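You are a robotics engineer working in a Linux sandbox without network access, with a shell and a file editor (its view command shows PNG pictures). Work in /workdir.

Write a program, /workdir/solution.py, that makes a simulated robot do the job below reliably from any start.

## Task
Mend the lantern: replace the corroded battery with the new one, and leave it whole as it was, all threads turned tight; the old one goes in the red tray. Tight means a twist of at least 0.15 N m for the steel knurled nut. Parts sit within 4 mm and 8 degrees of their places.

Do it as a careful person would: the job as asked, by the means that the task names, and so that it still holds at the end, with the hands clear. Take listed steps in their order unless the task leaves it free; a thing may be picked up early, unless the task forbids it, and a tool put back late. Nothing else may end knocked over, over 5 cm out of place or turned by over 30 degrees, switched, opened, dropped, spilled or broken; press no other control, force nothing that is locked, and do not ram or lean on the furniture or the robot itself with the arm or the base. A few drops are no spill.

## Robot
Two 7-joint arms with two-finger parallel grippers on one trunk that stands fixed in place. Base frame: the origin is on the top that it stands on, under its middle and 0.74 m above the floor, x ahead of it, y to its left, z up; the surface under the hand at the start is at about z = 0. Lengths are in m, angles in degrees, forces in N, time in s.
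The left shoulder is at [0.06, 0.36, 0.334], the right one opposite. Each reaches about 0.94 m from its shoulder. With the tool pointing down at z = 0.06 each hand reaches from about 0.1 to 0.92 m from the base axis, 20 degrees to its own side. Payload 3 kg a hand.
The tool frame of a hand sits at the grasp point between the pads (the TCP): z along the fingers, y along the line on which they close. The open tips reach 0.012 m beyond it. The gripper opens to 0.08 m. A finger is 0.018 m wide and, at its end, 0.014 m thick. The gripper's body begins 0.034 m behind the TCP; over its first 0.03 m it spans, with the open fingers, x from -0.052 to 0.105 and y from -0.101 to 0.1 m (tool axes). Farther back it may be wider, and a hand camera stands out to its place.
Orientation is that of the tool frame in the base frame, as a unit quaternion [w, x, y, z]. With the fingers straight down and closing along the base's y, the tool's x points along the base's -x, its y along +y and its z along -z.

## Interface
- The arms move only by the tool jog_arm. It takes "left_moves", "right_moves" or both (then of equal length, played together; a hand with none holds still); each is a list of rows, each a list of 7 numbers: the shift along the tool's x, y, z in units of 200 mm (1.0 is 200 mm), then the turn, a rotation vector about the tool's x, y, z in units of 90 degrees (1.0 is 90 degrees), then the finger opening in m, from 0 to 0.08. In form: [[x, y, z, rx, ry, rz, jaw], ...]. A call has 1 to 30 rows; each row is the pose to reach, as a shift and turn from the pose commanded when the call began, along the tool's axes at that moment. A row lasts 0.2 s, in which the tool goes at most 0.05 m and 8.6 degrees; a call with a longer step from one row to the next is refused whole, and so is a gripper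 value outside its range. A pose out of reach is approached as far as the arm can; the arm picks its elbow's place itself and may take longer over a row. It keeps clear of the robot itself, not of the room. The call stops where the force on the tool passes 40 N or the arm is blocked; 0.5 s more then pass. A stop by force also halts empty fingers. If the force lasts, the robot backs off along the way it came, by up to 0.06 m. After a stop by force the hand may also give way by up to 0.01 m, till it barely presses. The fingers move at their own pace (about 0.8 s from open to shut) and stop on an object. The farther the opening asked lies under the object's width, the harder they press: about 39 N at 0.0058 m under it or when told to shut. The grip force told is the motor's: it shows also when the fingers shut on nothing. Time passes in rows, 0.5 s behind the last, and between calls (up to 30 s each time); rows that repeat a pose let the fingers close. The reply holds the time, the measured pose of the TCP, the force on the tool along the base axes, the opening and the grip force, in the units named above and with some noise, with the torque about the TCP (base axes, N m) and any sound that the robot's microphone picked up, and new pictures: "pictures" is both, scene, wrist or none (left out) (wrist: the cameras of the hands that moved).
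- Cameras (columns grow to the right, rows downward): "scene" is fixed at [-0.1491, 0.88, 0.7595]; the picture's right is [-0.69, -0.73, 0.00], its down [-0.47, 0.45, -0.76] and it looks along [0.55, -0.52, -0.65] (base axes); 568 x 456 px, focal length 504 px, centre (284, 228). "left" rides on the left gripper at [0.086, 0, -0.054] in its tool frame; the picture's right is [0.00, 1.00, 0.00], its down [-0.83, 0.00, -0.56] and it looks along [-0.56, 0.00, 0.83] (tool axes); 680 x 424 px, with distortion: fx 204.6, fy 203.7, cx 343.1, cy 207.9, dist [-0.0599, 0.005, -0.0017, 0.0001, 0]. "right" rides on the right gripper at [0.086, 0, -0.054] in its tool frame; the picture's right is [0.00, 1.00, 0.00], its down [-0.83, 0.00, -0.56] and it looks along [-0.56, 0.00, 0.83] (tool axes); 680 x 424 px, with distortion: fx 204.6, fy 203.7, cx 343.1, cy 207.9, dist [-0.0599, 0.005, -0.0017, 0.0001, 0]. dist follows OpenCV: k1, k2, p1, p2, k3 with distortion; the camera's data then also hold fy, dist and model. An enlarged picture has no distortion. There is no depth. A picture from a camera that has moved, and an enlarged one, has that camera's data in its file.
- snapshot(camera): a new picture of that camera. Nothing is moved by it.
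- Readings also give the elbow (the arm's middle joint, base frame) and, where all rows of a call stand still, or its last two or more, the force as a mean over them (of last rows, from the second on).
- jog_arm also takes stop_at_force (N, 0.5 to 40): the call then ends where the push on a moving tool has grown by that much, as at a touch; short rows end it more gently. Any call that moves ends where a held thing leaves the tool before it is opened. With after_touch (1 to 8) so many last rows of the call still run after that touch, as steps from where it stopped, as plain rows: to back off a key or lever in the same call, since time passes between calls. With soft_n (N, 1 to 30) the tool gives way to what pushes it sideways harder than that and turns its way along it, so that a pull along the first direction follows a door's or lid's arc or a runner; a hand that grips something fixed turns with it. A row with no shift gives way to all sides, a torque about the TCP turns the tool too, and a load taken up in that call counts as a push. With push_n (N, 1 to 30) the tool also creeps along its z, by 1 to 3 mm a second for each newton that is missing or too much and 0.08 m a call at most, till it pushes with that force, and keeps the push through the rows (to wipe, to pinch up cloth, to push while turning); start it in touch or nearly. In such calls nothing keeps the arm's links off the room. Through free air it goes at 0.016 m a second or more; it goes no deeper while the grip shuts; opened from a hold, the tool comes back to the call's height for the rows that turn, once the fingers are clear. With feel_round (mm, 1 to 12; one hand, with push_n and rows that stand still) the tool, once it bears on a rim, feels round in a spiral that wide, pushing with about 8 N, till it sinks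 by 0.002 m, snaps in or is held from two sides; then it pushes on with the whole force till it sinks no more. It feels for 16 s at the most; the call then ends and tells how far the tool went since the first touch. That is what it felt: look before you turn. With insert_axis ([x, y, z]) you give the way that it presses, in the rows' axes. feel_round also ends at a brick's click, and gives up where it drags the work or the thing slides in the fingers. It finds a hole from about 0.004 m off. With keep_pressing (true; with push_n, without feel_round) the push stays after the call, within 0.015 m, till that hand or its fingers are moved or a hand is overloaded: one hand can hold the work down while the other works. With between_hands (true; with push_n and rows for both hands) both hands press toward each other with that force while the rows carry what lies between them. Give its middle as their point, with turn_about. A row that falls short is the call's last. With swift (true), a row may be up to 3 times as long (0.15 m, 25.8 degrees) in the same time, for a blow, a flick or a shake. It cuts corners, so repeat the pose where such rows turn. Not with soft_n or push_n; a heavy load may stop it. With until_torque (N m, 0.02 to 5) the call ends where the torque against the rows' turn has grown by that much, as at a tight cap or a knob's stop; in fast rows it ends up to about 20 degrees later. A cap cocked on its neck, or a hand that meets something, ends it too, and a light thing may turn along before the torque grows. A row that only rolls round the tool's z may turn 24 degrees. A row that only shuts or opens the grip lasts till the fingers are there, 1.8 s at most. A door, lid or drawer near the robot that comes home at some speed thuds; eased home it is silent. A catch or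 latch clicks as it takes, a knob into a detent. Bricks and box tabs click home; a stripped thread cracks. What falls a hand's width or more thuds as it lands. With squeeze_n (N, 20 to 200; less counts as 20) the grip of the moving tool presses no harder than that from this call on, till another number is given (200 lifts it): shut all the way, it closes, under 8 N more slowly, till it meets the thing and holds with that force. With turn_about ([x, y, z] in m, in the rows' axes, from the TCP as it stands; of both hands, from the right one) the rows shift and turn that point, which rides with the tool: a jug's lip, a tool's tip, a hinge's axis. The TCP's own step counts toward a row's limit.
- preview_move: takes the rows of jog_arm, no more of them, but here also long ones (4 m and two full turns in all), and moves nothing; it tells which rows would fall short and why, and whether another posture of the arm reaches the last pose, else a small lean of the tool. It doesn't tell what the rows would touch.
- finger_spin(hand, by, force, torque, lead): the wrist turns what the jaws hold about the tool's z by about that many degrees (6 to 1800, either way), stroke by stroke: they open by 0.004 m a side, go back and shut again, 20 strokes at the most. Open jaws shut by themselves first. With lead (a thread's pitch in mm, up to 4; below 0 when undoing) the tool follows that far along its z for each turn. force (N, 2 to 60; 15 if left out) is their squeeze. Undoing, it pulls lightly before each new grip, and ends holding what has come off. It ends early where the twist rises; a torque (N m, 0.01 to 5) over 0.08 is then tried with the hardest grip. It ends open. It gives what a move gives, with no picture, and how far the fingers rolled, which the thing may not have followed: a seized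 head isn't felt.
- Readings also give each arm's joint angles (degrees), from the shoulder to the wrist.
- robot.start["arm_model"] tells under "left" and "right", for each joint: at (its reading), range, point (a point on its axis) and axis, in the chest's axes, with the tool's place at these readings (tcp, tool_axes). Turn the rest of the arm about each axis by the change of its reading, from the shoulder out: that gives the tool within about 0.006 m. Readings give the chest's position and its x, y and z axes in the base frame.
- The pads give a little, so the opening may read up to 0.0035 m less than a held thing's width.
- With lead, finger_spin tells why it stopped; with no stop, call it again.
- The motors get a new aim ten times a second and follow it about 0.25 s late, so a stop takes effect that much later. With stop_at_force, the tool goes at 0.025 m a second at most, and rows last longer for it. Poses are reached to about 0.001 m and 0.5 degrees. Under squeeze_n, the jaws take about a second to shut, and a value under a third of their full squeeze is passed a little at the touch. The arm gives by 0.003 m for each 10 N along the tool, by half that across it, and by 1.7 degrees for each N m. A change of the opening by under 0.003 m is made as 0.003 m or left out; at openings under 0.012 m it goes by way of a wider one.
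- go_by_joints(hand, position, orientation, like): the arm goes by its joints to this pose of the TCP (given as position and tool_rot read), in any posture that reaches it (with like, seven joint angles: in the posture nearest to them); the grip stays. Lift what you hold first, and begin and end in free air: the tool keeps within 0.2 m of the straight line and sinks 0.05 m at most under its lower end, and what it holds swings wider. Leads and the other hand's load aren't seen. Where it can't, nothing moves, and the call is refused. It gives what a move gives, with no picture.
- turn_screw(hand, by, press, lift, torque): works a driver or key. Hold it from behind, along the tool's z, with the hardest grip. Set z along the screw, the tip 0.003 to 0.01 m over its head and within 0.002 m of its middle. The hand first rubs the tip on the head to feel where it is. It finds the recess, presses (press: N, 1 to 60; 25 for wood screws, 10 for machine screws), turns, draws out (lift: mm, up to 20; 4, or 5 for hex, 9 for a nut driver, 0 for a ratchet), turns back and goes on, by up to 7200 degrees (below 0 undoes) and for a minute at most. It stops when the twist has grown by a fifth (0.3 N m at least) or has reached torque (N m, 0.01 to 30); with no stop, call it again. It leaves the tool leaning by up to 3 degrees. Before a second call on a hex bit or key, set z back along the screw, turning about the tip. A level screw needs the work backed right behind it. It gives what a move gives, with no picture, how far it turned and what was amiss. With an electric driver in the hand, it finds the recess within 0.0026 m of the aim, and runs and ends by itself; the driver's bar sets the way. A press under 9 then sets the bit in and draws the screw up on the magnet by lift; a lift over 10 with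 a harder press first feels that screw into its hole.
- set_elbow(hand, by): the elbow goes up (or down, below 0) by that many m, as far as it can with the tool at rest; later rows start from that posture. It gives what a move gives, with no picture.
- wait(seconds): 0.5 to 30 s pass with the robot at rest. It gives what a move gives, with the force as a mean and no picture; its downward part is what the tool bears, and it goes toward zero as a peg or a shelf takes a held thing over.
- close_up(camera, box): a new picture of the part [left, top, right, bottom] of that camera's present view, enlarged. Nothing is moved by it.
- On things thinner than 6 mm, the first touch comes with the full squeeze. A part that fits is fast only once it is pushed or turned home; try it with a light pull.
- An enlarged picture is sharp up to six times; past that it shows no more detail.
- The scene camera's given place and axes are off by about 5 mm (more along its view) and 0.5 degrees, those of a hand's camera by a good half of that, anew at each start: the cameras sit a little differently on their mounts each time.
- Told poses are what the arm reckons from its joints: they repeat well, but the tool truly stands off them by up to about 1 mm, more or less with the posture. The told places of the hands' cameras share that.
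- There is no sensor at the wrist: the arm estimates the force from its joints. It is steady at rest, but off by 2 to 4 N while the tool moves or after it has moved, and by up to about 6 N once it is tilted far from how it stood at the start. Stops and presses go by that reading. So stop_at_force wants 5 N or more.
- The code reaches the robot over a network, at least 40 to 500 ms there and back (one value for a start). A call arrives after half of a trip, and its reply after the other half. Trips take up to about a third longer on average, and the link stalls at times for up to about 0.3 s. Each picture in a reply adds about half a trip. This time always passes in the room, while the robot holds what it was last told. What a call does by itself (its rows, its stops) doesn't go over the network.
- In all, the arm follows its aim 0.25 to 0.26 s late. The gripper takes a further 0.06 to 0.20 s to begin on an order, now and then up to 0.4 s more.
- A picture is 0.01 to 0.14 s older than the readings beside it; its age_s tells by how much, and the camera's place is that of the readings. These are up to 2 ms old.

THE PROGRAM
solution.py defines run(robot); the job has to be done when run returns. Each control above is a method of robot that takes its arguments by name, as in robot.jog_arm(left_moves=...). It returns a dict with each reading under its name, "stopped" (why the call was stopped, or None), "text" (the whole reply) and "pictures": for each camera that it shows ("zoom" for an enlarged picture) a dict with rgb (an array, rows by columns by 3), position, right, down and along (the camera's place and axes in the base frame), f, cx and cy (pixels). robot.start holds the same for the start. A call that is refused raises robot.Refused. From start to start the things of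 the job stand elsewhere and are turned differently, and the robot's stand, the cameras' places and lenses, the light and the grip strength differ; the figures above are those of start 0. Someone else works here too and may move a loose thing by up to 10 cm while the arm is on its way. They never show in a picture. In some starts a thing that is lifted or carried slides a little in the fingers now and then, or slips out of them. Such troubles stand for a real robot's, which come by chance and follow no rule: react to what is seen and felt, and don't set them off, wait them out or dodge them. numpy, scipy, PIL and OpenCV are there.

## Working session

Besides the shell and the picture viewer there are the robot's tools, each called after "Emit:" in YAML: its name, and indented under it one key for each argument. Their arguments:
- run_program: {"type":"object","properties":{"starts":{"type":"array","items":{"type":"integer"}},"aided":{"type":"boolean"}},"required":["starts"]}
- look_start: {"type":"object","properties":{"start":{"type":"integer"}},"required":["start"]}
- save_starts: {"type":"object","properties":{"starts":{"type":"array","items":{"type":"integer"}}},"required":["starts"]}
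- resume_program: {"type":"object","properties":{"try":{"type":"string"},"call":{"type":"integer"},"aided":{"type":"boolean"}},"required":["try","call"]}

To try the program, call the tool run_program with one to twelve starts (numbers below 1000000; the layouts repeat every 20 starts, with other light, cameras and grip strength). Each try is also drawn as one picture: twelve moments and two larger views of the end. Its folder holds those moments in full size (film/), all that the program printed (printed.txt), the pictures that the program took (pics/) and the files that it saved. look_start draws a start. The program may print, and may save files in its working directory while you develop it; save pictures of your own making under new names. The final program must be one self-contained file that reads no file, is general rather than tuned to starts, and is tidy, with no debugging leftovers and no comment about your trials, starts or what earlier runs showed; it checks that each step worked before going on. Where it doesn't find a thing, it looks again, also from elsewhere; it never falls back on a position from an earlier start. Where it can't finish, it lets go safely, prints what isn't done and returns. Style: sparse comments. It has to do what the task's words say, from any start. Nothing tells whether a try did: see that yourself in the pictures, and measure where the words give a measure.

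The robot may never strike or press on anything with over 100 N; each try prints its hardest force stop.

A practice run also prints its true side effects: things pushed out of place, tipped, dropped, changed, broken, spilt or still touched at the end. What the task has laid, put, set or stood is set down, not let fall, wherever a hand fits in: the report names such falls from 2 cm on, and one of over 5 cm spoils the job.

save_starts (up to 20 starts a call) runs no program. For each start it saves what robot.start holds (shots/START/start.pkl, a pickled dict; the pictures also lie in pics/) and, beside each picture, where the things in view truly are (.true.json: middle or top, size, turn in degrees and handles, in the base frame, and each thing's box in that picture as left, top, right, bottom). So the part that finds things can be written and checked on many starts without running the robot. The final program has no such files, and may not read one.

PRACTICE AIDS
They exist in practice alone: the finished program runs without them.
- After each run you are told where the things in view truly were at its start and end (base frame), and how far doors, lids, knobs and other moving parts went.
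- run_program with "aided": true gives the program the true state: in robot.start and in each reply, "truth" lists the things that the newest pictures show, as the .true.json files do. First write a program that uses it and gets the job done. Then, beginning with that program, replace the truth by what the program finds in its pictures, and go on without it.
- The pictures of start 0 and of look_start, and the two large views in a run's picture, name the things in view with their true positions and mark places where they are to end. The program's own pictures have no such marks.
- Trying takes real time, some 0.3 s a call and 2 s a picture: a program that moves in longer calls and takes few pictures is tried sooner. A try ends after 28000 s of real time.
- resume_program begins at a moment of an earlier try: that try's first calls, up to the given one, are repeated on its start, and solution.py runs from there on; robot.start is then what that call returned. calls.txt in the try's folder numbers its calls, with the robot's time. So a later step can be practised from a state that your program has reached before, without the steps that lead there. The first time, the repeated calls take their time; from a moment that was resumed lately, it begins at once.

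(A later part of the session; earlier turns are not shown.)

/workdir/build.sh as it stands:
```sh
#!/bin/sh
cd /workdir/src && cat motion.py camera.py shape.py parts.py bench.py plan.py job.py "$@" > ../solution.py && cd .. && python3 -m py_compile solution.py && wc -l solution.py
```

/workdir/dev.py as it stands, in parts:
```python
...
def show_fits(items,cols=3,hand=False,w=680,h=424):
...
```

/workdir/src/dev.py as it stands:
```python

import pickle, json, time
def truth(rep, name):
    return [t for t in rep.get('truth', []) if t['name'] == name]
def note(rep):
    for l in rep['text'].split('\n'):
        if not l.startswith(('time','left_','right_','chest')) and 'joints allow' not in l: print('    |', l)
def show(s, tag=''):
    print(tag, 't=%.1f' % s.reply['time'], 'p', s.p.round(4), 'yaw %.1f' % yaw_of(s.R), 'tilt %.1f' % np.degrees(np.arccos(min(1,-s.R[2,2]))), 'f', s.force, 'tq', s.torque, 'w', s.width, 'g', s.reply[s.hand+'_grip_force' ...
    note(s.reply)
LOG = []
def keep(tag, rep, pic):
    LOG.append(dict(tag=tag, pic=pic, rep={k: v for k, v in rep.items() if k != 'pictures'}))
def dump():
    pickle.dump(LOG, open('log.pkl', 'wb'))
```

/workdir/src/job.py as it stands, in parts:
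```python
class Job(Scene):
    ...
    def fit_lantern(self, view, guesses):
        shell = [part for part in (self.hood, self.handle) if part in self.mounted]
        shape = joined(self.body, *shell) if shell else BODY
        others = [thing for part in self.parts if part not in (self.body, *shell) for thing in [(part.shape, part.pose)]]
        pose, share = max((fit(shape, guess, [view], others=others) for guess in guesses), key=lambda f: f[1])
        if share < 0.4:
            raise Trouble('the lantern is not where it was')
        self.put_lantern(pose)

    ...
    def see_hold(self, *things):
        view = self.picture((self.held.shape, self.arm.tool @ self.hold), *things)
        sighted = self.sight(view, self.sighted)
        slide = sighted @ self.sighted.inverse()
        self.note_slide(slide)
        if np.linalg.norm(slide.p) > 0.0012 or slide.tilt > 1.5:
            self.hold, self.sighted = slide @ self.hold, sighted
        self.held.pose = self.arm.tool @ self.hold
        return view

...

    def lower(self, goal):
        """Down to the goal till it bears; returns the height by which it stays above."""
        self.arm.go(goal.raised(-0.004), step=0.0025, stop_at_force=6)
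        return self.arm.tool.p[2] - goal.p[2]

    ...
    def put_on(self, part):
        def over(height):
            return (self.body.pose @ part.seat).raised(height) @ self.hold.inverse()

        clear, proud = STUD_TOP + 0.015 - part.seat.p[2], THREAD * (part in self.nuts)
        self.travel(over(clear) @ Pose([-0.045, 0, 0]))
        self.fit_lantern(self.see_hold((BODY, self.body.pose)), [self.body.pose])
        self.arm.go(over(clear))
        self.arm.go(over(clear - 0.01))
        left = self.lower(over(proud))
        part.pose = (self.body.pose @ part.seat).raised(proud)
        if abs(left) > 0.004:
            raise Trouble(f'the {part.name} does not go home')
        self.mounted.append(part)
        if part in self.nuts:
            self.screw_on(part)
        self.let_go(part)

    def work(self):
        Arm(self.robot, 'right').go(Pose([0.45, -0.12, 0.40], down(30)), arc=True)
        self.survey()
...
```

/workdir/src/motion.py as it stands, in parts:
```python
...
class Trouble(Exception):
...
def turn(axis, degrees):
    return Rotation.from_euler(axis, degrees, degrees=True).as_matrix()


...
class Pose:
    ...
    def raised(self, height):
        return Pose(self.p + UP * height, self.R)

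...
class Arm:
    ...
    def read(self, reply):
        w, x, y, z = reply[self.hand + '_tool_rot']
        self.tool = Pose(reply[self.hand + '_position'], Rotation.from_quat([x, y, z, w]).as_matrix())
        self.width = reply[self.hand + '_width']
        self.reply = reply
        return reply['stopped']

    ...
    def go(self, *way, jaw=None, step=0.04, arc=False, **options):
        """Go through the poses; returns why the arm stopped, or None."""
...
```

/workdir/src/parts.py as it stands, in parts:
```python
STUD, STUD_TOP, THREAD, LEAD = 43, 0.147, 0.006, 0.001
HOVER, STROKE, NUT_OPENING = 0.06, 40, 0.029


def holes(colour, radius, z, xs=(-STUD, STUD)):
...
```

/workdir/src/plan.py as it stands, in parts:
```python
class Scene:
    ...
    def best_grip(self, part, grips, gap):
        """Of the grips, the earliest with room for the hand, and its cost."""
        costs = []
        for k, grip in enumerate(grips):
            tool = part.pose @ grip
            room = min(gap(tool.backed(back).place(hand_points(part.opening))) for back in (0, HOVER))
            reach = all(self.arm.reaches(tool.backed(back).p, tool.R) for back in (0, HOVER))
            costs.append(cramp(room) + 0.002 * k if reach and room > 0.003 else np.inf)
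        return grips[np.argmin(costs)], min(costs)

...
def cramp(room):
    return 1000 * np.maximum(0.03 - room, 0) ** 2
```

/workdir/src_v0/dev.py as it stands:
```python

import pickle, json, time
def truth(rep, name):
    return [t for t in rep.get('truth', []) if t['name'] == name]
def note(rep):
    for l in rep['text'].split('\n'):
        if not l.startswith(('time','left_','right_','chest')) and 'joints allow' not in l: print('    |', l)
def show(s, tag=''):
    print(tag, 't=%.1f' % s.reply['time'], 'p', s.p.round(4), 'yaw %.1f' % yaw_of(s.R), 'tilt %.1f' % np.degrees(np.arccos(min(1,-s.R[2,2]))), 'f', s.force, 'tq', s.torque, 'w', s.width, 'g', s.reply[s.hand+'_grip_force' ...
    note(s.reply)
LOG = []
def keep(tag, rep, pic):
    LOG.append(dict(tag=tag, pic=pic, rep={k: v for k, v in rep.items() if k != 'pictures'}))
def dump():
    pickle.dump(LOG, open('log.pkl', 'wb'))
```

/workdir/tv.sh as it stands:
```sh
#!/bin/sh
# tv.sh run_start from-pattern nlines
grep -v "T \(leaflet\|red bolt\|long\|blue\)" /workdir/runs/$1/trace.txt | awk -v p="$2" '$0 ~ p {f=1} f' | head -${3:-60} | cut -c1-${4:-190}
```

```bash
cd /workdir && ./tv.sh 015_start0 "PUT_ON new" 30; echo ------; ./tv.sh 015_start1 "PICK_UP new" 70 150
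```

```text
PUT_ON new battery t529
  #215 t533 jog12  [0.3763, 0.4109, 0.2623] yaw -70.8 tilt 0.0 f [0.0, -0.4, -4.9] tz 0.12 w 0.0468  
  #216 close_up [91, 47, 573, 348]
      T new battery (0.376, 0.411, 0.212, -71.0, 0)
    fit BATTERY [0.3761 0.411  0.1606] yaw -70.7 tilt 0.2 moved [ 0.5 -1.4 -3.8] 0.2 share 0.94 
    slide [-0.6  0.1  3.8] [ 0.  -0.5 -0.2]
    fit BODY [0.3618 0.4534 0.    ] yaw -70.7 tilt 0.0 moved [0.1 0.3 0. ] 0.0 share 0.95 
  #217 t535 jog2  [0.361, 0.4531, 0.266] yaw -70.8 tilt 0.6 f [1.2, -0.5, -5.6] tz -0.02 w 0.0468  
  #218 t536 jog1  [0.3613, 0.4542, 0.2556] yaw -70.8 tilt 0.7 f [0.0, -0.5, -4.5] tz 0.04 w 0.0468  
  #219 t543 jog30 {'stop_at_force': 6} [0.3615, 0.4543, 0.1819] yaw -70.8 tilt 0.7 f [0.9, -0.4, -5.9] tz 0.16 w 0.0468  
  #220 t544 jog30 {'stop_at_force': 6} [0.3612, 0.4541, 0.181] yaw -70.8 tilt 0.7 f [0.0, 0.3, -2.6] tz 0.12 w 0.0468 STOP stopped in row 2 (left hand): the force on the tool changed  
!! Trouble the new battery does not go home
------
PICK_UP new battery t441
  #187 t445 jog13  [0.348, 0.3259, 0.1457] yaw 0.8 tilt 10.0 f [-0.6, 0.7, 1.9] tz 0.07 w 0.0688  
  #188 close_up [234, 143, 448, 276]
    fit BATTERY [0.3371 0.3266 0.    ] yaw -90.0 tilt 0.0 moved [0.4 1.1 0. ] -0.8 share 0.77 
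  #189 t446 jog1  [0.3458, 0.3264, 0.1313] yaw 0.4 tilt 9.9 f [1.4, 1.1, 2.9] tz 0.11 w 0.0688  
  #190 t450 jog12 {'stop_at_force': 7} [0.3373, 0.326, 0.0861] yaw -0.2 tilt 9.9 f [-2.3, 1.1, 2.9] tz 0.07 w 0.0688  
  #191 t451 jog2  [0.3373, 0.3263, 0.0863] yaw -0.2 tilt 9.9 f [-2.2, 0.0, 2.7] tz 0.09 w 0.047  
  #192 close_up [182, 171, 499, 369]
    fit BATTERY [0.3363 0.326  0.0009] yaw -90.0 tilt 0.4 moved [-1.   0.1  0.9] 0.2 share 0.92 
  #193 t453 jog4  [0.3374, 0.3263, 0.107] yaw -0.2 tilt 9.9 f [0.6, 1.2, -2.9] tz -0.02 w 0.047  
PARK new battery t453
SET_DOWN t453
  #194 t457 jog8  [0.3806, 0.3805, 0.1215] yaw -29.9 tilt 10.1 f [0.8, 1.1, -0.4] tz 0.08 w 0.047  
  #195 close_up [182, 172, 498, 369]
      T new battery (0.379, 0.381, 0.088, -120.0, 0)
    fit BATTERY [0.3789 0.3809 0.0356] yaw -119.9 tilt 0.8 moved [-0.6 -0.4 -0.5] -0.2 share 0.91 
    slide [ 0.1 -0.6  0.5] [0.  0.1 0.2]
  #196 t458 jog1  [0.3798, 0.38, 0.0981] yaw -29.9 tilt 10.2 f [-0.6, 1.0, -3.0] tz 0.08 w 0.047  
  #197 t460 jog7 {'stop_at_force': 6} [0.3797, 0.3801, 0.0865] yaw -29.9 tilt 10.1 f [1.4, 3.2, -1.4] tz 0.17 w 0.047 STOP stopped in row 7 (left hand
  #198 t462 jog2  [0.3797, 0.3801, 0.0864] yaw -29.9 tilt 10.1 f [1.5, 3.3, 2.0] tz 0.17 w 0.069  
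  #199 t463 jog3  [0.3891, 0.3749, 0.1456] yaw -29.9 tilt 10.1 f [0.4, 0.2, 2.1] tz -0.25 w 0.069  
  #200 close_up [234, 144, 448, 277]
      T new battery (0.379, 0.381, 0.053, -120.0, 0)
    fit BATTERY [0.3795 0.38   0.    ] yaw -119.8 tilt 0.0 moved [-0.4  0.   0. ] 0.2 share 0.74 
  #201 t465 jog3  [0.3892, 0.375, 0.1454] yaw -29.9 tilt 10.1 f [0.4, 0.2, 2.3] tz -0.25 w 0.069  
  #202 close_up [233, 143, 447, 277]
    fit BATTERY [0.3795 0.3801 0.    ] yaw -119.8 tilt 0.0 moved [-0.1  0.1  0. ] -0.0 share 0.73 
  #203 t466 jog1  [0.3865, 0.3756, 0.1302] yaw -29.9 tilt 10.1 f [1.0, -0.1, 1.5] tz -0.12 w 0.069  
  #204 t470 jog12 {'stop_at_force': 7} [0.3801, 0.3796, 0.0858] yaw -29.9 tilt 10.1 f [1.4, -0.6, 0.9] tz -0.13 w 0.069  
  #205 t472 jog2  [0.3798, 0.3798, 0.0859] yaw -29.9 tilt 10.1 f [0.1, -0.1, 2.0] tz -0.13 w 0.047  
  #206 close_up [181, 171, 499, 370]
    fit BATTERY [0.3781 0.3806 0.001 ] yaw -120.0 tilt 0.5 moved [-1.2  0.4  1. ] -0.1 share 0.91 
  #207 t474 jog4  [0.3791, 0.3806, 0.1061] yaw -29.9 tilt 10.1 f [1.0, 1.0, -2.6] tz -0.16 w 0.047  
PARK new battery t474
SET_DOWN t474
  #208 t476 jog3  [0.3807, 0.38, 0.1214] yaw -29.9 tilt 10.0 f [-0.2, -0.4, -4.1] tz -0.13 w 0.047  
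  #209 close_up [181, 171, 499, 369]
      T new battery (0.379, 0.381, 0.088, -120.0, 0)
    fit BATTERY [0.3786 0.3803 0.0361] yaw -120.0 tilt 0.5 moved [-0.6 -0.4 -0.4] -0.1 share 0.90 
    slide [-0.  -0.5  0.4] [0.1 0.2 0.1]
  #210 t478 jog1  [0.38, 0.3793, 0.0977] yaw -29.9 tilt 10.0 f [0.9, 0.4, -2.0] tz 0.01 w 0.047  
  #211 t480 jog7 {'stop_at_force': 6} [0.3807, 0.3798, 0.086] yaw -29.9 tilt 10.0 f [1.7, 0.8, -0.5] tz 0.07 w 0.047 STOP stopped in row 7 (left hand)
  #212 t481 jog2  [0.3801, 0.3791, 0.0859] yaw -29.9 tilt 10.0 f [1.6, 0.9, 2.9] tz 0.06 w 0.069  
  #213 t483 jog4  [0.3891, 0.3746, 0.1452] yaw -29.9 tilt 10.0 f [1.7, -0.2, 0.2] tz -0.02 w 0.069  
  #214 close_up [234, 143, 448, 277]
      T new battery (0.379, 0.38, 0.053, -120.0, 0)
    fit BATTERY [0.3797 0.3801 0.    ] yaw -119.9 tilt 0.0 moved [-0.2  0.1  0. ] 0.1 share 0.76 
  #215 t485 jog3  [0.3892, 0.3745, 0.145] yaw -29.9 tilt 10.0 f [1.7, -0.3, 0.4] tz -0.02 w 0.069  
  #216 close_up [234, 143, 448, 277]
    fit BATTERY [0.3798 0.38   0.    ] yaw -119.8 tilt 0.0 moved [ 0.1 -0.   0. ] 0.1 share 0.77 
  #217 t486 jog1  [0.3862, 0.3765, 0.1303] yaw -29.9 tilt 10.1 f [2.0, 1.3, 2.3] tz 0.07 w 0.069  
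  #218 t489 jog12 {'stop_at_force': 7} [0.3797, 0.38, 0.0854] yaw -29.9 tilt 10.0 f [0.7, 1.7, 0.3] tz 0.06 w 0.069  
  #219 t491 jog2  [0.3799, 0.3799, 0.086] yaw -29.9 tilt 10.1 f [-0.8, 1.5, 0.9] tz 0.04 w 0.047  
  #220 close_up [182, 172, 499, 370]
    fit BATTERY [0.3786 0.38   0.0008] yaw -120.0 tilt 0.4 moved [-0.9  0.1  0.8] -0.1 share 0.90 
  #221 t493 jog4  [0.3797, 0.3804, 0.1062] yaw -29.9 tilt 10.1 f [1.0, -0.2, -4.7] tz -0.1 w 0.047  
PARK new battery t493
SET_DOWN t493
  #222 t496 jog3  [0.3798, 0.3801, 0.1213] yaw -29.9 tilt 10.1 f [-1.4, -0.5, -3.8] tz -0.19 w 0.047  
  #223 close_up [181, 172, 499, 369]
      T new battery (0.379, 0.38, 0.088, -120.0, 0)
    fit BATTERY [0.3787 0.3801 0.0363] yaw -120.0 tilt 0.5 moved [ 0.2 -0.1  0.1] -0.0 share 0.91 
    slide [-0.3 -0.  -0.2] [-0.   0.1  0. ]
  #224 t497 jog1  [0.3797, 0.38, 0.098] yaw -29.9 tilt 10.1 f [-0.3, 0.0, -4.2] tz -0.01 w 0.047  
  #225 t500 jog7 {'stop_at_force': 6} [0.3799, 0.3797, 0.086] yaw -29.9 tilt 9.9 f [-0.7, 0.3, -3.0] tz 0.0 w 0.047 STOP stopped in row 7 (left hand):
  #226 t501 jog2  [0.3799, 0.3797, 0.086] yaw -29.9 tilt 9.9 f [-0.9, 0.4, 0.6] tz -0.01 w 0.069  
  #227 t502 jog4  [0.3888, 0.375, 0.1458] yaw -29.9 tilt 9.9 f [1.4, -0.4, 0.3] tz -0.02 w 0.069  
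  #228 close_up [234, 144, 448, 277]
      T new battery (0.38, 0.38, 0.053, -120.0, 0)
    fit BATTERY [0.38   0.3796 0.    ] yaw -119.9 tilt 0.0 moved [ 0.1 -0.4  0. ] 0.1 share 0.77 
```

```bash
cd /workdir && ./tv.sh 015_start8 "PUT_ON new" 220 170
```

```text
PUT_ON new battery t443
  #208 t446 jog10  [0.3825, 0.3921, 0.2606] yaw -74.7 tilt 0.3 f [-0.2, -1.0, -3.4] tz 0.09 w 0.0469  stops so far: 1
  #209 close_up [97, 37, 581, 338]
      T new battery (0.383, 0.393, 0.214, -75.0, 0)
    fit BATTERY [0.3823 0.3936 0.1618] yaw -74.9 tilt 1.0 moved [ 0.2 -0.1 -0.2] 0.0 share 0.88 
    slide [-0.1  0.3  0.2] [ 0.1 -0.  -0. ]
    fit BODY [0.37   0.4366 0.    ] yaw -75.0 tilt 0.0 moved [-0.6  0.7  0. ] 0.2 share 0.95 
  #210 t447 jog2  [0.37, 0.4372, 0.2613] yaw -74.8 tilt 0.1 f [0.1, -0.4, -4.1] tz 0.05 w 0.0469  stops so far: 1
  #211 t448 jog1  [0.3702, 0.437, 0.2517] yaw -74.8 tilt 0.1 f [-0.5, -0.4, -2.7] tz 0.11 w 0.0469  stops so far: 1
  #212 t455 jog30 {'stop_at_force': 6} [0.3702, 0.4368, 0.1771] yaw -74.9 tilt 0.1 f [0.1, 0.3, -2.5] tz 0.09 w 0.0469  stops so far: 1
  #213 t462 jog30 {'stop_at_force': 6} [0.3705, 0.4365, 0.1048] yaw -74.9 tilt 0.1 f [0.9, 0.3, -2.0] tz 0.11 w 0.0469 STOP stopped in row 30 (left hand): the force on th
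  #214 t463 jog2  [0.3705, 0.4366, 0.1048] yaw -74.8 tilt 0.1 f [1.0, -0.1, 0.8] tz 0.08 w 0.0689  stops so far: 1
  #215 t464 jog4  [0.3704, 0.4369, 0.1654] yaw -74.8 tilt 0.1 f [0.5, 0.1, 0.4] tz -0.04 w 0.0689  stops so far: 1
  #216 close_up [128, 89, 506, 325]
      T orange lantern (0.348, 0.431, 0.074, -75.0, 0)
      T new battery (0.371, 0.437, 0.058, -75.0, 0)
    fit BODY [0.3701 0.4369 0.    ] yaw -75.1 tilt 0.0 moved [0.1 0.3 0. ] -0.2 share 0.83 
    fit BATTERY [0.3705 0.4366 0.005 ] yaw -75.0 tilt 0.0 moved [ 0.4 -0.3  0. ] 0.2 share 0.88 
PICK_UP contact bridge t464
  #217 t468 jog16  [0.581, 0.6402, 0.0742] yaw -60.7 tilt 0.0 f [-0.9, -1.0, 1.3] tz 0.1 w 0.041  stops so far: 1
  #218 close_up [215, 116, 475, 278]
    fit BRIDGE [0.5799 0.6406 0.    ] yaw -60.3 tilt 0.0 moved [-0.6  0.1  0. ] -0.0 share 0.72 
  #219 t470 jog1  [0.5808, 0.6401, 0.0589] yaw -60.2 tilt 0.0 f [0.1, 0.3, 0.7] tz 0.03 w 0.041  stops so far: 1
  #220 t472 jog12 {'stop_at_force': 7} [0.5799, 0.6402, 0.0146] yaw -60.2 tilt 0.0 f [-0.3, 0.2, 2.0] tz 0.14 w 0.041  stops so far: 1
  #221 t474 jog2  [0.5798, 0.6402, 0.0145] yaw -60.2 tilt 0.0 f [-0.3, 0.2, 2.0] tz 0.13 w 0.0196  stops so far: 1
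  #222 close_up [194, 157, 505, 351]
      T contact bridge (0.58, 0.64, 0.006, -60.0, 0)
    fit BRIDGE [0.5796 0.6409 0.0019] yaw -60.2 tilt 0.6 moved [-0.1  0.5  1.9] -0.0 share 0.76 
  #223 t476 jog4  [0.5797, 0.6404, 0.0339] yaw -60.2 tilt 0.1 f [-0.3, -0.3, 1.2] tz 0.11 w 0.0196  stops so far: 1
PUT_ON contact bridge t476
  #224 t480 jog21  [0.3808, 0.3933, 0.1768] yaw -75.5 tilt 0.1 f [0.2, -0.7, 0.9] tz 0.01 w 0.0196  stops so far: 1
  #225 close_up [55, 25, 578, 351]
      T contact bridge (0.381, 0.394, 0.168, -76.0, 0)
    fit BRIDGE [0.3806 0.394  0.1633] yaw -75.5 tilt 0.5 moved [-0.1 -0.  -0.9] -0.0 share 0.78 
    slide [ 0.1 -0.1  0.9] [ 0.1 -0.2 -0. ]
    fit BODY [0.3697 0.4379 0.    ] yaw -75.1 tilt 0.0 moved [-0.4  1.   0. ] -0.0 share 0.87 
  #226 t482 jog2  [0.3698, 0.4376, 0.1765] yaw -75.5 tilt 0.2 f [0.8, 0.0, 0.2] tz 0.11 w 0.0196  stops so far: 1
  #227 t483 jog1  [0.3697, 0.438, 0.1663] yaw -75.5 tilt 0.3 f [1.2, 0.3, 0.3] tz 0.12 w 0.0196  stops so far: 1
  #228 t488 jog21 {'stop_at_force': 6} [0.3696, 0.438, 0.1194] yaw -74.9 tilt 0.4 f [0.4, -0.3, 2.0] tz 0.06 w 0.0196 STOP stopped in row 21 (left hand): the force on the
  #229 t489 jog2  [0.3696, 0.438, 0.1193] yaw -74.9 tilt 0.4 f [0.3, -0.5, 1.3] tz 0.05 w 0.0416  stops so far: 1
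  #230 t490 jog3  [0.3694, 0.438, 0.1797] yaw -74.9 tilt 0.4 f [-0.5, 0.2, 0.0] tz -0.03 w 0.0416  stops so far: 1
  #231 close_up [143, 86, 496, 306]
      T contact bridge (0.37, 0.438, 0.111, -75.0, 0)
    fit BODY [0.37   0.4372 0.    ] yaw -75.1 tilt 0.0 moved [ 0.3 -0.7  0. ] 0.1 share 0.85 
    fit BRIDGE [0.3697 0.438  0.105 ] yaw -74.9 tilt 0.0 moved [-0.4  0.7  0. ] 0.2 share 0.84 
PICK_UP hood t490
  #232 t493 jog9  [0.3288, 0.2004, 0.1042] yaw -80.2 tilt 0.3 f [0.2, 0.5, 1.0] tz 0.01 w 0.0796  stops so far: 1
  #233 close_up [198, 100, 497, 287]
    fit HOOD [0.3298 0.2006 0.    ] yaw -80.0 tilt 0.0 moved [-0.   0.3  0. ] 0.0 share 0.75 
  #234 t494 jog1  [0.3291, 0.2006, 0.0895] yaw -80.2 tilt 0.3 f [0.6, 0.2, 0.0] tz 0.07 w 0.0796  stops so far: 1
  #235 t497 jog12 {'stop_at_force': 7} [0.33, 0.2006, 0.0445] yaw -80.3 tilt 0.3 f [-0.5, 0.2, 1.1] tz 0.19 w 0.0796  stops so far: 1
  #236 t499 jog2  [0.3299, 0.2007, 0.0444] yaw -80.3 tilt 0.3 f [-0.7, 0.8, 1.0] tz 0.14 w 0.0576  stops so far: 1
  #237 close_up [154, 123, 540, 364]
    fit HOOD [0.3298 0.2002 0.0012] yaw -80.1 tilt 0.0 moved [-0.1 -0.7  1.2] 0.3 share 0.94 
  #238 t501 jog4  [0.33, 0.2013, 0.0645] yaw -80.3 tilt 0.3 f [-0.7, 1.7, -0.6] tz 0.11 w 0.0576  stops so far: 1
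PUT_ON hood t501
  #239 t504 jog11  [0.3808, 0.3943, 0.2056] yaw -74.9 tilt 0.2 f [0.2, 0.2, 1.0] tz 0.12 w 0.0576  stops so far: 1
  #240 close_up [82, 31, 614, 363]
      T lantern hood (0.381, 0.394, 0.185, -75.0, 0)
    fit HOOD [0.381  0.3934 0.1622] yaw -74.8 tilt 0.5 moved [ 0.3 -0.  -0.2] -0.1 share 0.97 
    slide [-0.1  0.4  0.2] [0.1 0.  0.1]
    fit BODY [0.3698 0.4378 0.    ] yaw -74.8 tilt 0.0 moved [-0.2  0.6  0. ] 0.3 share 0.80 
  #241 t505 jog2  [0.3695, 0.4377, 0.206] yaw -74.9 tilt 0.3 f [0.5, -0.9, 2.1] tz 0.14 w 0.0576  stops so far: 1
  #242 t506 jog1  [0.369, 0.4387, 0.1962] yaw -75.0 tilt 0.3 f [0.2, 0.2, -0.5] tz 0.22 w 0.0576  stops so far: 1
  #243 t512 jog30 {'stop_at_force': 6} [0.3698, 0.4382, 0.1233] yaw -74.5 tilt 0.1 f [-1.6, 0.5, 1.0] tz 0.13 w 0.0576  stops so far: 1
  #244 t513 jog2 {'stop_at_force': 6} [0.3699, 0.4383, 0.1228] yaw -74.5 tilt 0.1 f [0.5, -1.2, 1.3] tz 0.12 w 0.0576 STOP stopped in row 2 (left hand): the force on the 
  #245 t515 jog2  [0.3699, 0.4383, 0.1228] yaw -74.3 tilt 0.1 f [0.5, -1.2, 1.1] tz 0.11 w 0.0796  stops so far: 1
  #246 t516 jog3  [0.3696, 0.4379, 0.1822] yaw -74.5 tilt 0.1 f [-0.6, -0.5, 0.6] tz 0.04 w 0.0796  stops so far: 1
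  #247 close_up [154, 86, 502, 303]
      T lantern hood (0.37, 0.438, 0.102, -74.0, 0)
    fit HOODED [0.3699 0.4375 0.    ] yaw -74.6 tilt 0.0 moved [ 0.1 -0.3  0. ] 0.3 share 0.69 
    fit HOOD [0.3699 0.4377 0.078 ] yaw -74.3 tilt 0.0 moved [0.  0.1 0. ] 0.2 share 0.83 
PICK_UP handle t516
  #248 t519 jog10  [0.4816, 0.6095, 0.0987] yaw -30.0 tilt 0.1 f [-0.1, 1.2, 1.6] tz 0.23 w 0.038  stops so far: 1
  #249 close_up [217, 118, 472, 277]
    fit HANDLE [0.4804 0.6096 0.    ] yaw -119.8 tilt 0.0 moved [-0.1 -0.2  0. ] -0.0 share 0.76 
  #250 t520 jog1  [0.481, 0.6095, 0.0832] yaw -30.0 tilt 0.2 f [-0.9, -0.8, 1.2] tz 0.14 w 0.038  stops so far: 1
  #251 t523 jog12 {'stop_at_force': 7} [0.4808, 0.6099, 0.0379] yaw -30.0 tilt 0.1 f [-0.2, 0.3, 1.4] tz 0.15 w 0.038  stops so far: 1
  #252 t524 jog2  [0.4811, 0.6095, 0.038] yaw -30.0 tilt 0.1 f [-1.0, 0.5, 1.8] tz 0.16 w 0.016  stops so far: 1
  #253 close_up [179, 152, 512, 359]
    fit HANDLE [0.4804 0.6098 0.0007] yaw -120.0 tilt 0.8 moved [-0.  -0.   0.7] 0.0 share 0.75 
  #254 t526 jog4  [0.4803, 0.6092, 0.0579] yaw -30.0 tilt 0.1 f [0.0, 0.2, -0.1] tz 0.01 w 0.016  stops so far: 1
PUT_ON handle t526
  #255 t529 jog12  [0.4133, 0.4488, 0.1989] yaw 15.4 tilt 0.1 f [-0.4, -0.2, 1.4] tz 0.02 w 0.016  stops so far: 1
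  #256 close_up [47, 0, 645, 373]
      T lantern handle (0.413, 0.449, 0.183, -75.0, 0)
    fit HANDLE [0.4134 0.4486 0.1617] yaw -74.6 tilt 0.7 moved [0.7 0.  0.1] -0.0 share 0.72 
    slide [-0.8 -0.2 -0.1] [-0.1  0.1  0. ]
    fit HOODED [0.3696 0.4373 0.    ] yaw -74.5 tilt 0.0 moved [-0.3 -0.2  0. ] 0.0 share 0.80 
  #257 t531 jog2  [0.37, 0.4368, 0.1991] yaw 15.3 tilt 0.1 f [0.5, 0.2, 0.7] tz 0.04 w 0.016  stops so far: 1
  #258 t531 jog1  [0.3701, 0.4378, 0.1903] yaw 15.3 tilt 0.1 f [0.4, -1.8, 0.4] tz 0.22 w 0.016  stops so far: 1
  #259 t535 jog13 {'stop_at_force': 6} [0.3702, 0.4373, 0.1628] yaw 15.7 tilt 0.1 f [-0.7, 1.2, 2.2] tz 0.09 w 0.016 STOP stopped in row 13 (left hand): the force on the 
  #260 t536 jog2  [0.3702, 0.4373, 0.1627] yaw 15.7 tilt 0.1 f [-0.6, 1.3, 1.8] tz 0.1 w 0.038  stops so far: 1
  #261 t537 jog3  [0.3695, 0.4372, 0.2234] yaw 15.7 tilt 0.1 f [-0.2, 1.1, 1.4] tz 0.1 w 0.038  stops so far: 1
  #262 close_up [170, 60, 520, 278]
      T lantern handle (0.37, 0.437, 0.147, -74.0, 0)
    fit LIDDED [0.3696 0.4375 0.    ] yaw -74.4 tilt 0.0 moved [0.  0.2 0. ] 0.1 share 0.64 
    fit HANDLE [0.3695 0.4373 0.125 ] yaw -74.0 tilt 0.0 moved [-0.1 -0.2  0. ] 0.4 share 0.81 
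PICK_UP nut t537
  #263 t541 jog14  [0.3906, 0.6313, 0.076] yaw -60.1 tilt 0.3 f [-0.3, 0.3, 0.7] tz 0.13 w 0.0439  stops so far: 1
  #264 close_up [276, 164, 412, 249]
    fit NUT [0.3905 0.6309 0.    ] yaw -43.5 tilt 0.0 moved [0.2 0.2 0. ] 16.5 share 0.79 
  #265 t542 jog1  [0.3907, 0.6311, 0.0604] yaw -60.0 tilt 0.1 f [0.1, 0.8, 1.1] tz -0.01 w 0.0439  stops so far: 1
  #266 t546 jog12 {'stop_at_force': 7} [0.391, 0.6308, 0.0154] yaw -60.1 tilt 0.1 f [-0.7, -0.1, 0.3] tz 0.15 w 0.0439  stops so far: 1
  #267 t547 jog2  [0.3908, 0.631, 0.0152] yaw -60.1 tilt 0.4 f [0.4, 0.1, 0.7] tz 0.03 w 0.0207  stops so far: 1
  #268 close_up [275, 231, 417, 319]
      T steel knurled nut (0.391, 0.631, 0.007, -43.0, 0)
    fit NUT [ 0.3926  0.6286 -0.0006] yaw -60.0 tilt 0.2 moved [ 1.9 -2.6 -0.6] 0.1 share 0.87 
  #269 t548 jog4  [0.3909, 0.6309, 0.0357] yaw -60.0 tilt 0.4 f [-0.2, 0.3, -0.8] tz 0.09 w 0.0207  stops so far: 1
PUT_ON nut t548
  #270 t553 jog17  [0.3935, 0.3524, 0.1776] yaw -74.3 tilt 0.1 f [-1.2, -0.1, 0.3] tz 0.09 w 0.0207  stops so far: 1
  #271 close_up [40, 0, 583, 339]
      T steel knurled nut (0.394, 0.352, 0.17, -57.0, 0)
    fit NUT [0.3946 0.349  0.1608] yaw -74.2 tilt 0.2 moved [-0.1 -0.4 -1. ] -0.0 share 0.95 
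    slide [-0.5 -0.2  1. ] [-0.   0.6  0. ]
    fit LIDDED [0.3696 0.4377 0.    ] yaw -74.1 tilt 0.0 moved [-0.   0.2  0. ] 0.3 share 0.75 
  #272 t554 jog2  [0.3814, 0.3962, 0.1775] yaw -74.3 tilt 0.2 f [-1.1, 0.5, 0.2] tz 0.04 w 0.0207  stops so far: 1
  #273 t555 jog1  [0.3816, 0.3963, 0.1678] yaw -74.3 tilt 0.0 f [-0.8, 0.6, 2.0] tz 0.02 w 0.0207  stops so far: 1
  #274 t557 jog8 {'stop_at_force': 6} [0.3816, 0.3963, 0.152] yaw -74.3 tilt 0.0 f [0.0, -1.2, 1.4] tz 0.15 w 0.0207 STOP stopped in row 8 (left hand): the force on the t
SCREW_ON nut t557
  #275 t559 jog5  [0.3816, 0.3962, 0.1519] yaw -114.0 tilt 0.0 f [-0.4, 0.8, 1.0] tz 0.05 w 0.0207  stops so far: 1
  #276 t560 jog2  [0.3816, 0.3962, 0.1518] yaw -114.0 tilt 0.0 f [-0.2, 0.1, 1.1] tz 0.06 w 0.0287  stops so far: 1
  #277 t563 jog11  [0.3816, 0.3965, 0.1524] yaw -33.7 tilt 0.2 f [0.3, -0.1, 2.1] tz 0.08 w 0.0287  stops so far: 1
  #278 t571 jog30  [0.3815, 0.3963, 0.1521] yaw -33.8 tilt 0.2 f [0.7, 0.9, 1.1] tz 0.13 w 0.0287  stops so far: 1
  #279 t572 jog1  [0.3815, 0.3962, 0.1521] yaw -34.2 tilt 0.3 f [0.7, 0.7, 1.3] tz 0.13 w 0.0287  stops so far: 1
  #280 t580 jog30  [0.3812, 0.3962, 0.1508] yaw -33.6 tilt 0.1 f [-1.0, -0.4, -0.7] tz 0.12 w 0.0291  stops so far: 1
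  #281 t581 jog1  [0.3812, 0.3962, 0.1508] yaw -34.1 tilt 0.1 f [-0.6, -1.1, -0.5] tz 0.14 w 0.0291  stops so far: 1
  #282 t590 jog30  [0.3813, 0.3965, 0.1506] yaw -33.8 tilt 0.2 f [1.2, 0.6, 0.1] tz 0.08 w 0.0291  stops so far: 1
  #283 t591 jog1  [0.3812, 0.3964, 0.1506] yaw -34.3 tilt 0.3 f [0.8, 0.3, 0.6] tz 0.09 w 0.0291  stops so far: 1
  #284 t599 jog30  [0.382, 0.3967, 0.1493] yaw -33.8 tilt 0.1 f [0.0, 1.6, 1.0] tz 0.11 w 0.0289  stops so far: 1
  #285 t600 jog1  [0.3818, 0.3964, 0.1503] yaw -34.3 tilt 0.2 f [-0.6, 1.3, 0.7] tz 0.07 w 0.0289  stops so far: 1
  #286 t608 jog30  [0.3817, 0.3961, 0.1493] yaw -34.0 tilt 0.3 f [0.0, 0.5, 0.8] tz 0.02 w 0.0287  stops so far: 1
  #287 t609 jog1  [0.3817, 0.396, 0.1493] yaw -34.4 tilt 0.3 f [0.2, 0.6, 1.3] tz 0.02 w 0.0287  stops so far: 1
  #288 t618 jog30  [0.3808, 0.3965, 0.1484] yaw -33.8 tilt 0.2 f [0.7, 1.0, 0.6] tz 0.12 w 0.0287  stops so far: 1
  #289 t618 jog1  [0.3808, 0.3963, 0.1486] yaw -34.3 tilt 0.2 f [1.0, 0.1, 0.6] tz 0.11 w 0.0287  stops so far: 1
  #290 t627 jog30  [0.3815, 0.3961, 0.1481] yaw -33.9 tilt 0.2 f [0.4, 0.6, 1.1] tz 0.05 w 0.029  stops so far: 1
  #291 t628 jog1  [0.3815, 0.3961, 0.1482] yaw -34.3 tilt 0.3 f [0.4, 1.0, 1.3] tz 0.07 w 0.029  stops so far: 1
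  #292 t636 jog30  [0.3816, 0.397, 0.147] yaw -33.8 tilt 0.0 f [-0.3, 0.5, -0.2] tz 0.09 w 0.0291  stops so far: 1
WRENCH nut t636
  #293 t637 jog1  [0.3816, 0.3969, 0.147] yaw -34.3 tilt 0.0 f [0.5, 0.5, -0.6] tz 0.05 w 0.0291  stops so far: 1
  #294 t638 jog2  [0.3813, 0.3965, 0.147] yaw -34.3 tilt 0.0 f [0.5, 0.2, 0.0] tz 0.12 w 0.0208  stops so far: 1
  #295 t639 jog2  [0.3818, 0.3963, 0.1463] yaw -34.3 tilt 0.1 f [-6.3, -0.9, 18.6] tz 0.09 w 0.0208  stops so far: 1
  #296 t640 jog2  [0.3818, 0.3962, 0.1458] yaw -50.3 tilt 0.2 f [-4.2, -2.6, 21.2] tz 0.14 w 0.0207  stops so far: 1
  #297 close_up [132, 9, 650, 332]
      T orange lantern (0.349, 0.433, 0.074, -76.0, 0)
      T new battery (0.371, 0.438, 0.058, -77.0, 0)
      T lantern hood (0.371, 0.438, 0.102, -76.0, 0)
      T lantern handle (0.371, 0.437, 0.147, -76.0, 0)
      T steel knurled nut (0.4, 0.581, 0.007, -63.0, 0) (0.382, 0.397, 0.139, 172.0, 0)
    fit LIDDED [0.3712 0.4376 0.    ] yaw -76.3 tilt 0.0 moved [ 1.6 -0.1  0. ] -2.2 share 0.59 
    fit LIDDED [0.3734 0.4388 0.    ] yaw -78.3 tilt 0.0 moved [-2.  -0.1  0. ] 3.8 share 0.21 
    fit LIDDED [ 0.381   0.4394 -0.    ] yaw -89.8 tilt 0.0 moved [-0.5  0.   0. ] 0.3 share 0.12 
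  #298 t642 jog2  [0.3819, 0.3961, 0.1457] yaw -66.1 tilt 0.2 f [-3.7, -5.2, 20.9] tz 0.07 w 0.0207  stops so far: 1
  #299 close_up [112, 0, 619, 316]
      T contact bridge (0.371, 0.438, 0.111, -76.0, 0)
      T lantern handle (0.371, 0.438, 0.147, -76.0, 0)
      T steel knurled nut (0.382, 0.397, 0.139, 156.0, 0)
    fit LIDDED [0.3712 0.4372 0.    ] yaw -76.1 tilt 0.0 moved [ 0.  -0.3  0. ] 0.2 share 0.47 
    fit LIDDED [0.3768 0.4389 0.    ] yaw -81.4 tilt 0.0 moved [-0.3  0.3  0. ] 2.9 share 0.16 
    fit LIDDED [ 0.3841  0.4394 -0.    ] yaw -90.8 tilt 0.0 moved [1.  0.6 0. ] 1.5 share 0.14 
  #300 t645 jog2  [0.3819, 0.3962, 0.1456] yaw -82.1 tilt 0.2 f [-4.8, -1.7, 20.4] tz 0.08 w 0.0207  stops so far: 1
  #301 close_up [84, 0, 589, 315]
      T new battery (0.372, 0.438, 0.058, -77.0, 0)
      T contact bridge (0.371, 0.439, 0.111, -76.0, 0)
      T steel knurled nut (0.382, 0.397, 0.138, 140.0, 0)
    fit LIDDED [0.3712 0.4368 0.    ] yaw -76.1 tilt 0.0 moved [-0.  -0.5  0. ] 0.0 share 0.34 
    fit LIDDED [0.3762 0.4385 0.    ] yaw -82.5 tilt 0.0 moved [-0.9  0.2  0. ] 1.6 share 0.14 
    fit LIDDED [ 0.3825  0.4385 -0.    ] yaw -91.5 tilt 0.0 moved [-0.6  0.   0. ] 0.6 share 0.09 
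!! Trouble the lantern is not where it was
```

```bash
cd /workdir && python3 - <<'E'
exec(open('dev.py').read())
show_fits([('015_start8',297,0),('015_start8',299,0),('015_start8',301,0),('015_start8',268)],cols=2,hand=True)
E
```

```text
(no output)
```

View /workdir/v/m.png

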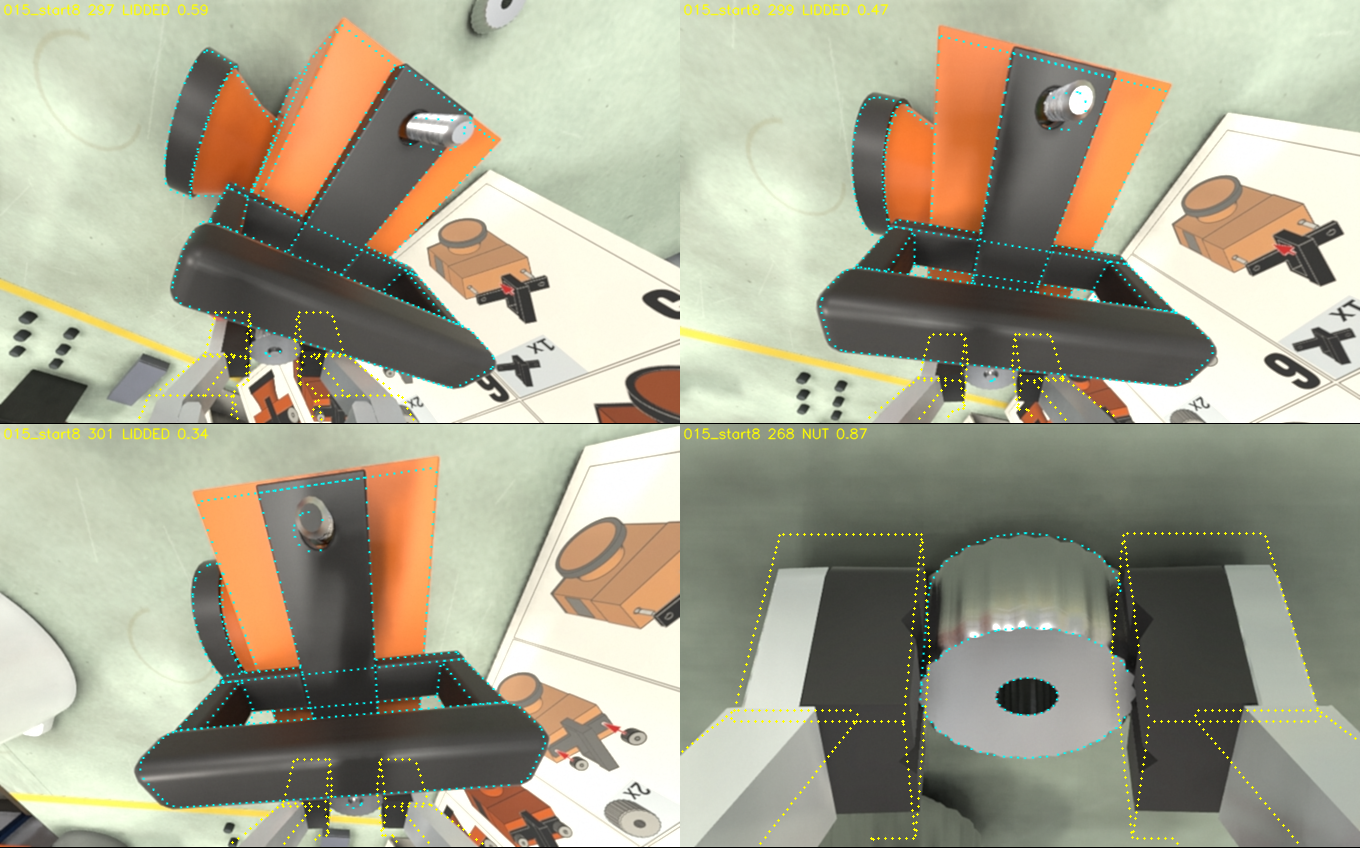

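```bash
cd /workdir && python3 - <<'E'
s=open('src/job.py').read()
s=s.replace("""        if np.linalg.norm(slide.p) > 0.0012 or slide.tilt > 1.5:
            self.hold, self.sighted = slide @ self.hold, sighted
""","""        if slide.tilt > 1.5:
            self.hold, self.sighted = slide @ self.hold, sighted
        elif np.linalg.norm(slide.p) > 0.0012:
            self.hold, self.sighted = Pose(slide.p) @ self.hold, Pose(slide.p) @ self.sighted
""")
s=s.replace("""        if share < 0.4:
            raise Trouble('the lantern is not where it was')""","""        if share < 0.25:
            raise Trouble('the lantern is not where it was')""")
s=s.replace("""        left = self.lower(over(proud))
        part.pose = (self.body.pose @ part.seat).raised(proud)
        if abs(left) > 0.004:
            raise Trouble(f'the {part.name} does not go home')
""","""        left = self.lower(over(proud))
        for shift in PROBES:
            if left < 0.003:
                break
            self.arm.go(self.arm.aim.raised(0.003))
            self.arm.go(over(proud + left + 0.003) @ Pose(shift))
            left = self.lower(over(proud) @ Pose(shift), 9)
        part.pose = (self.body.pose @ part.seat).raised(proud)
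        if abs(left) > 0.004:
            raise Trouble(f'the {part.name} does not go home')
""")
s=s.replace("def lower(self, goal):","def lower(self, goal, force=6):").replace("step=0.0025, stop_at_force=6)","step=0.0025, stop_at_force=force)")
open('src/job.py','w').write(s)
s=open('src/parts.py').read()
s=s.replace("HOVER, STROKE, NUT_OPENING = 0.06, 40, 0.029\n","HOVER, STROKE, NUT_OPENING = 0.06, 40, 0.029\nPROBES = [turn('z', 360 * k / n)[:, 0] * radius for radius, n in ((0.0015, 6), (0.003, 12)) for k in range(n)]\n")
open('src/parts.py','w').write(s)
s=open('src/plan.py').read()
s=s.replace("costs.append(cramp(room) + 0.002 * k if","costs.append(cramp(room) + 0.002 * k + 0.5 * (grip is not part.grip) if")
open('src/plan.py','w').write(s)
E
./build.sh trace.py
```

```text
1045 solution.py
```

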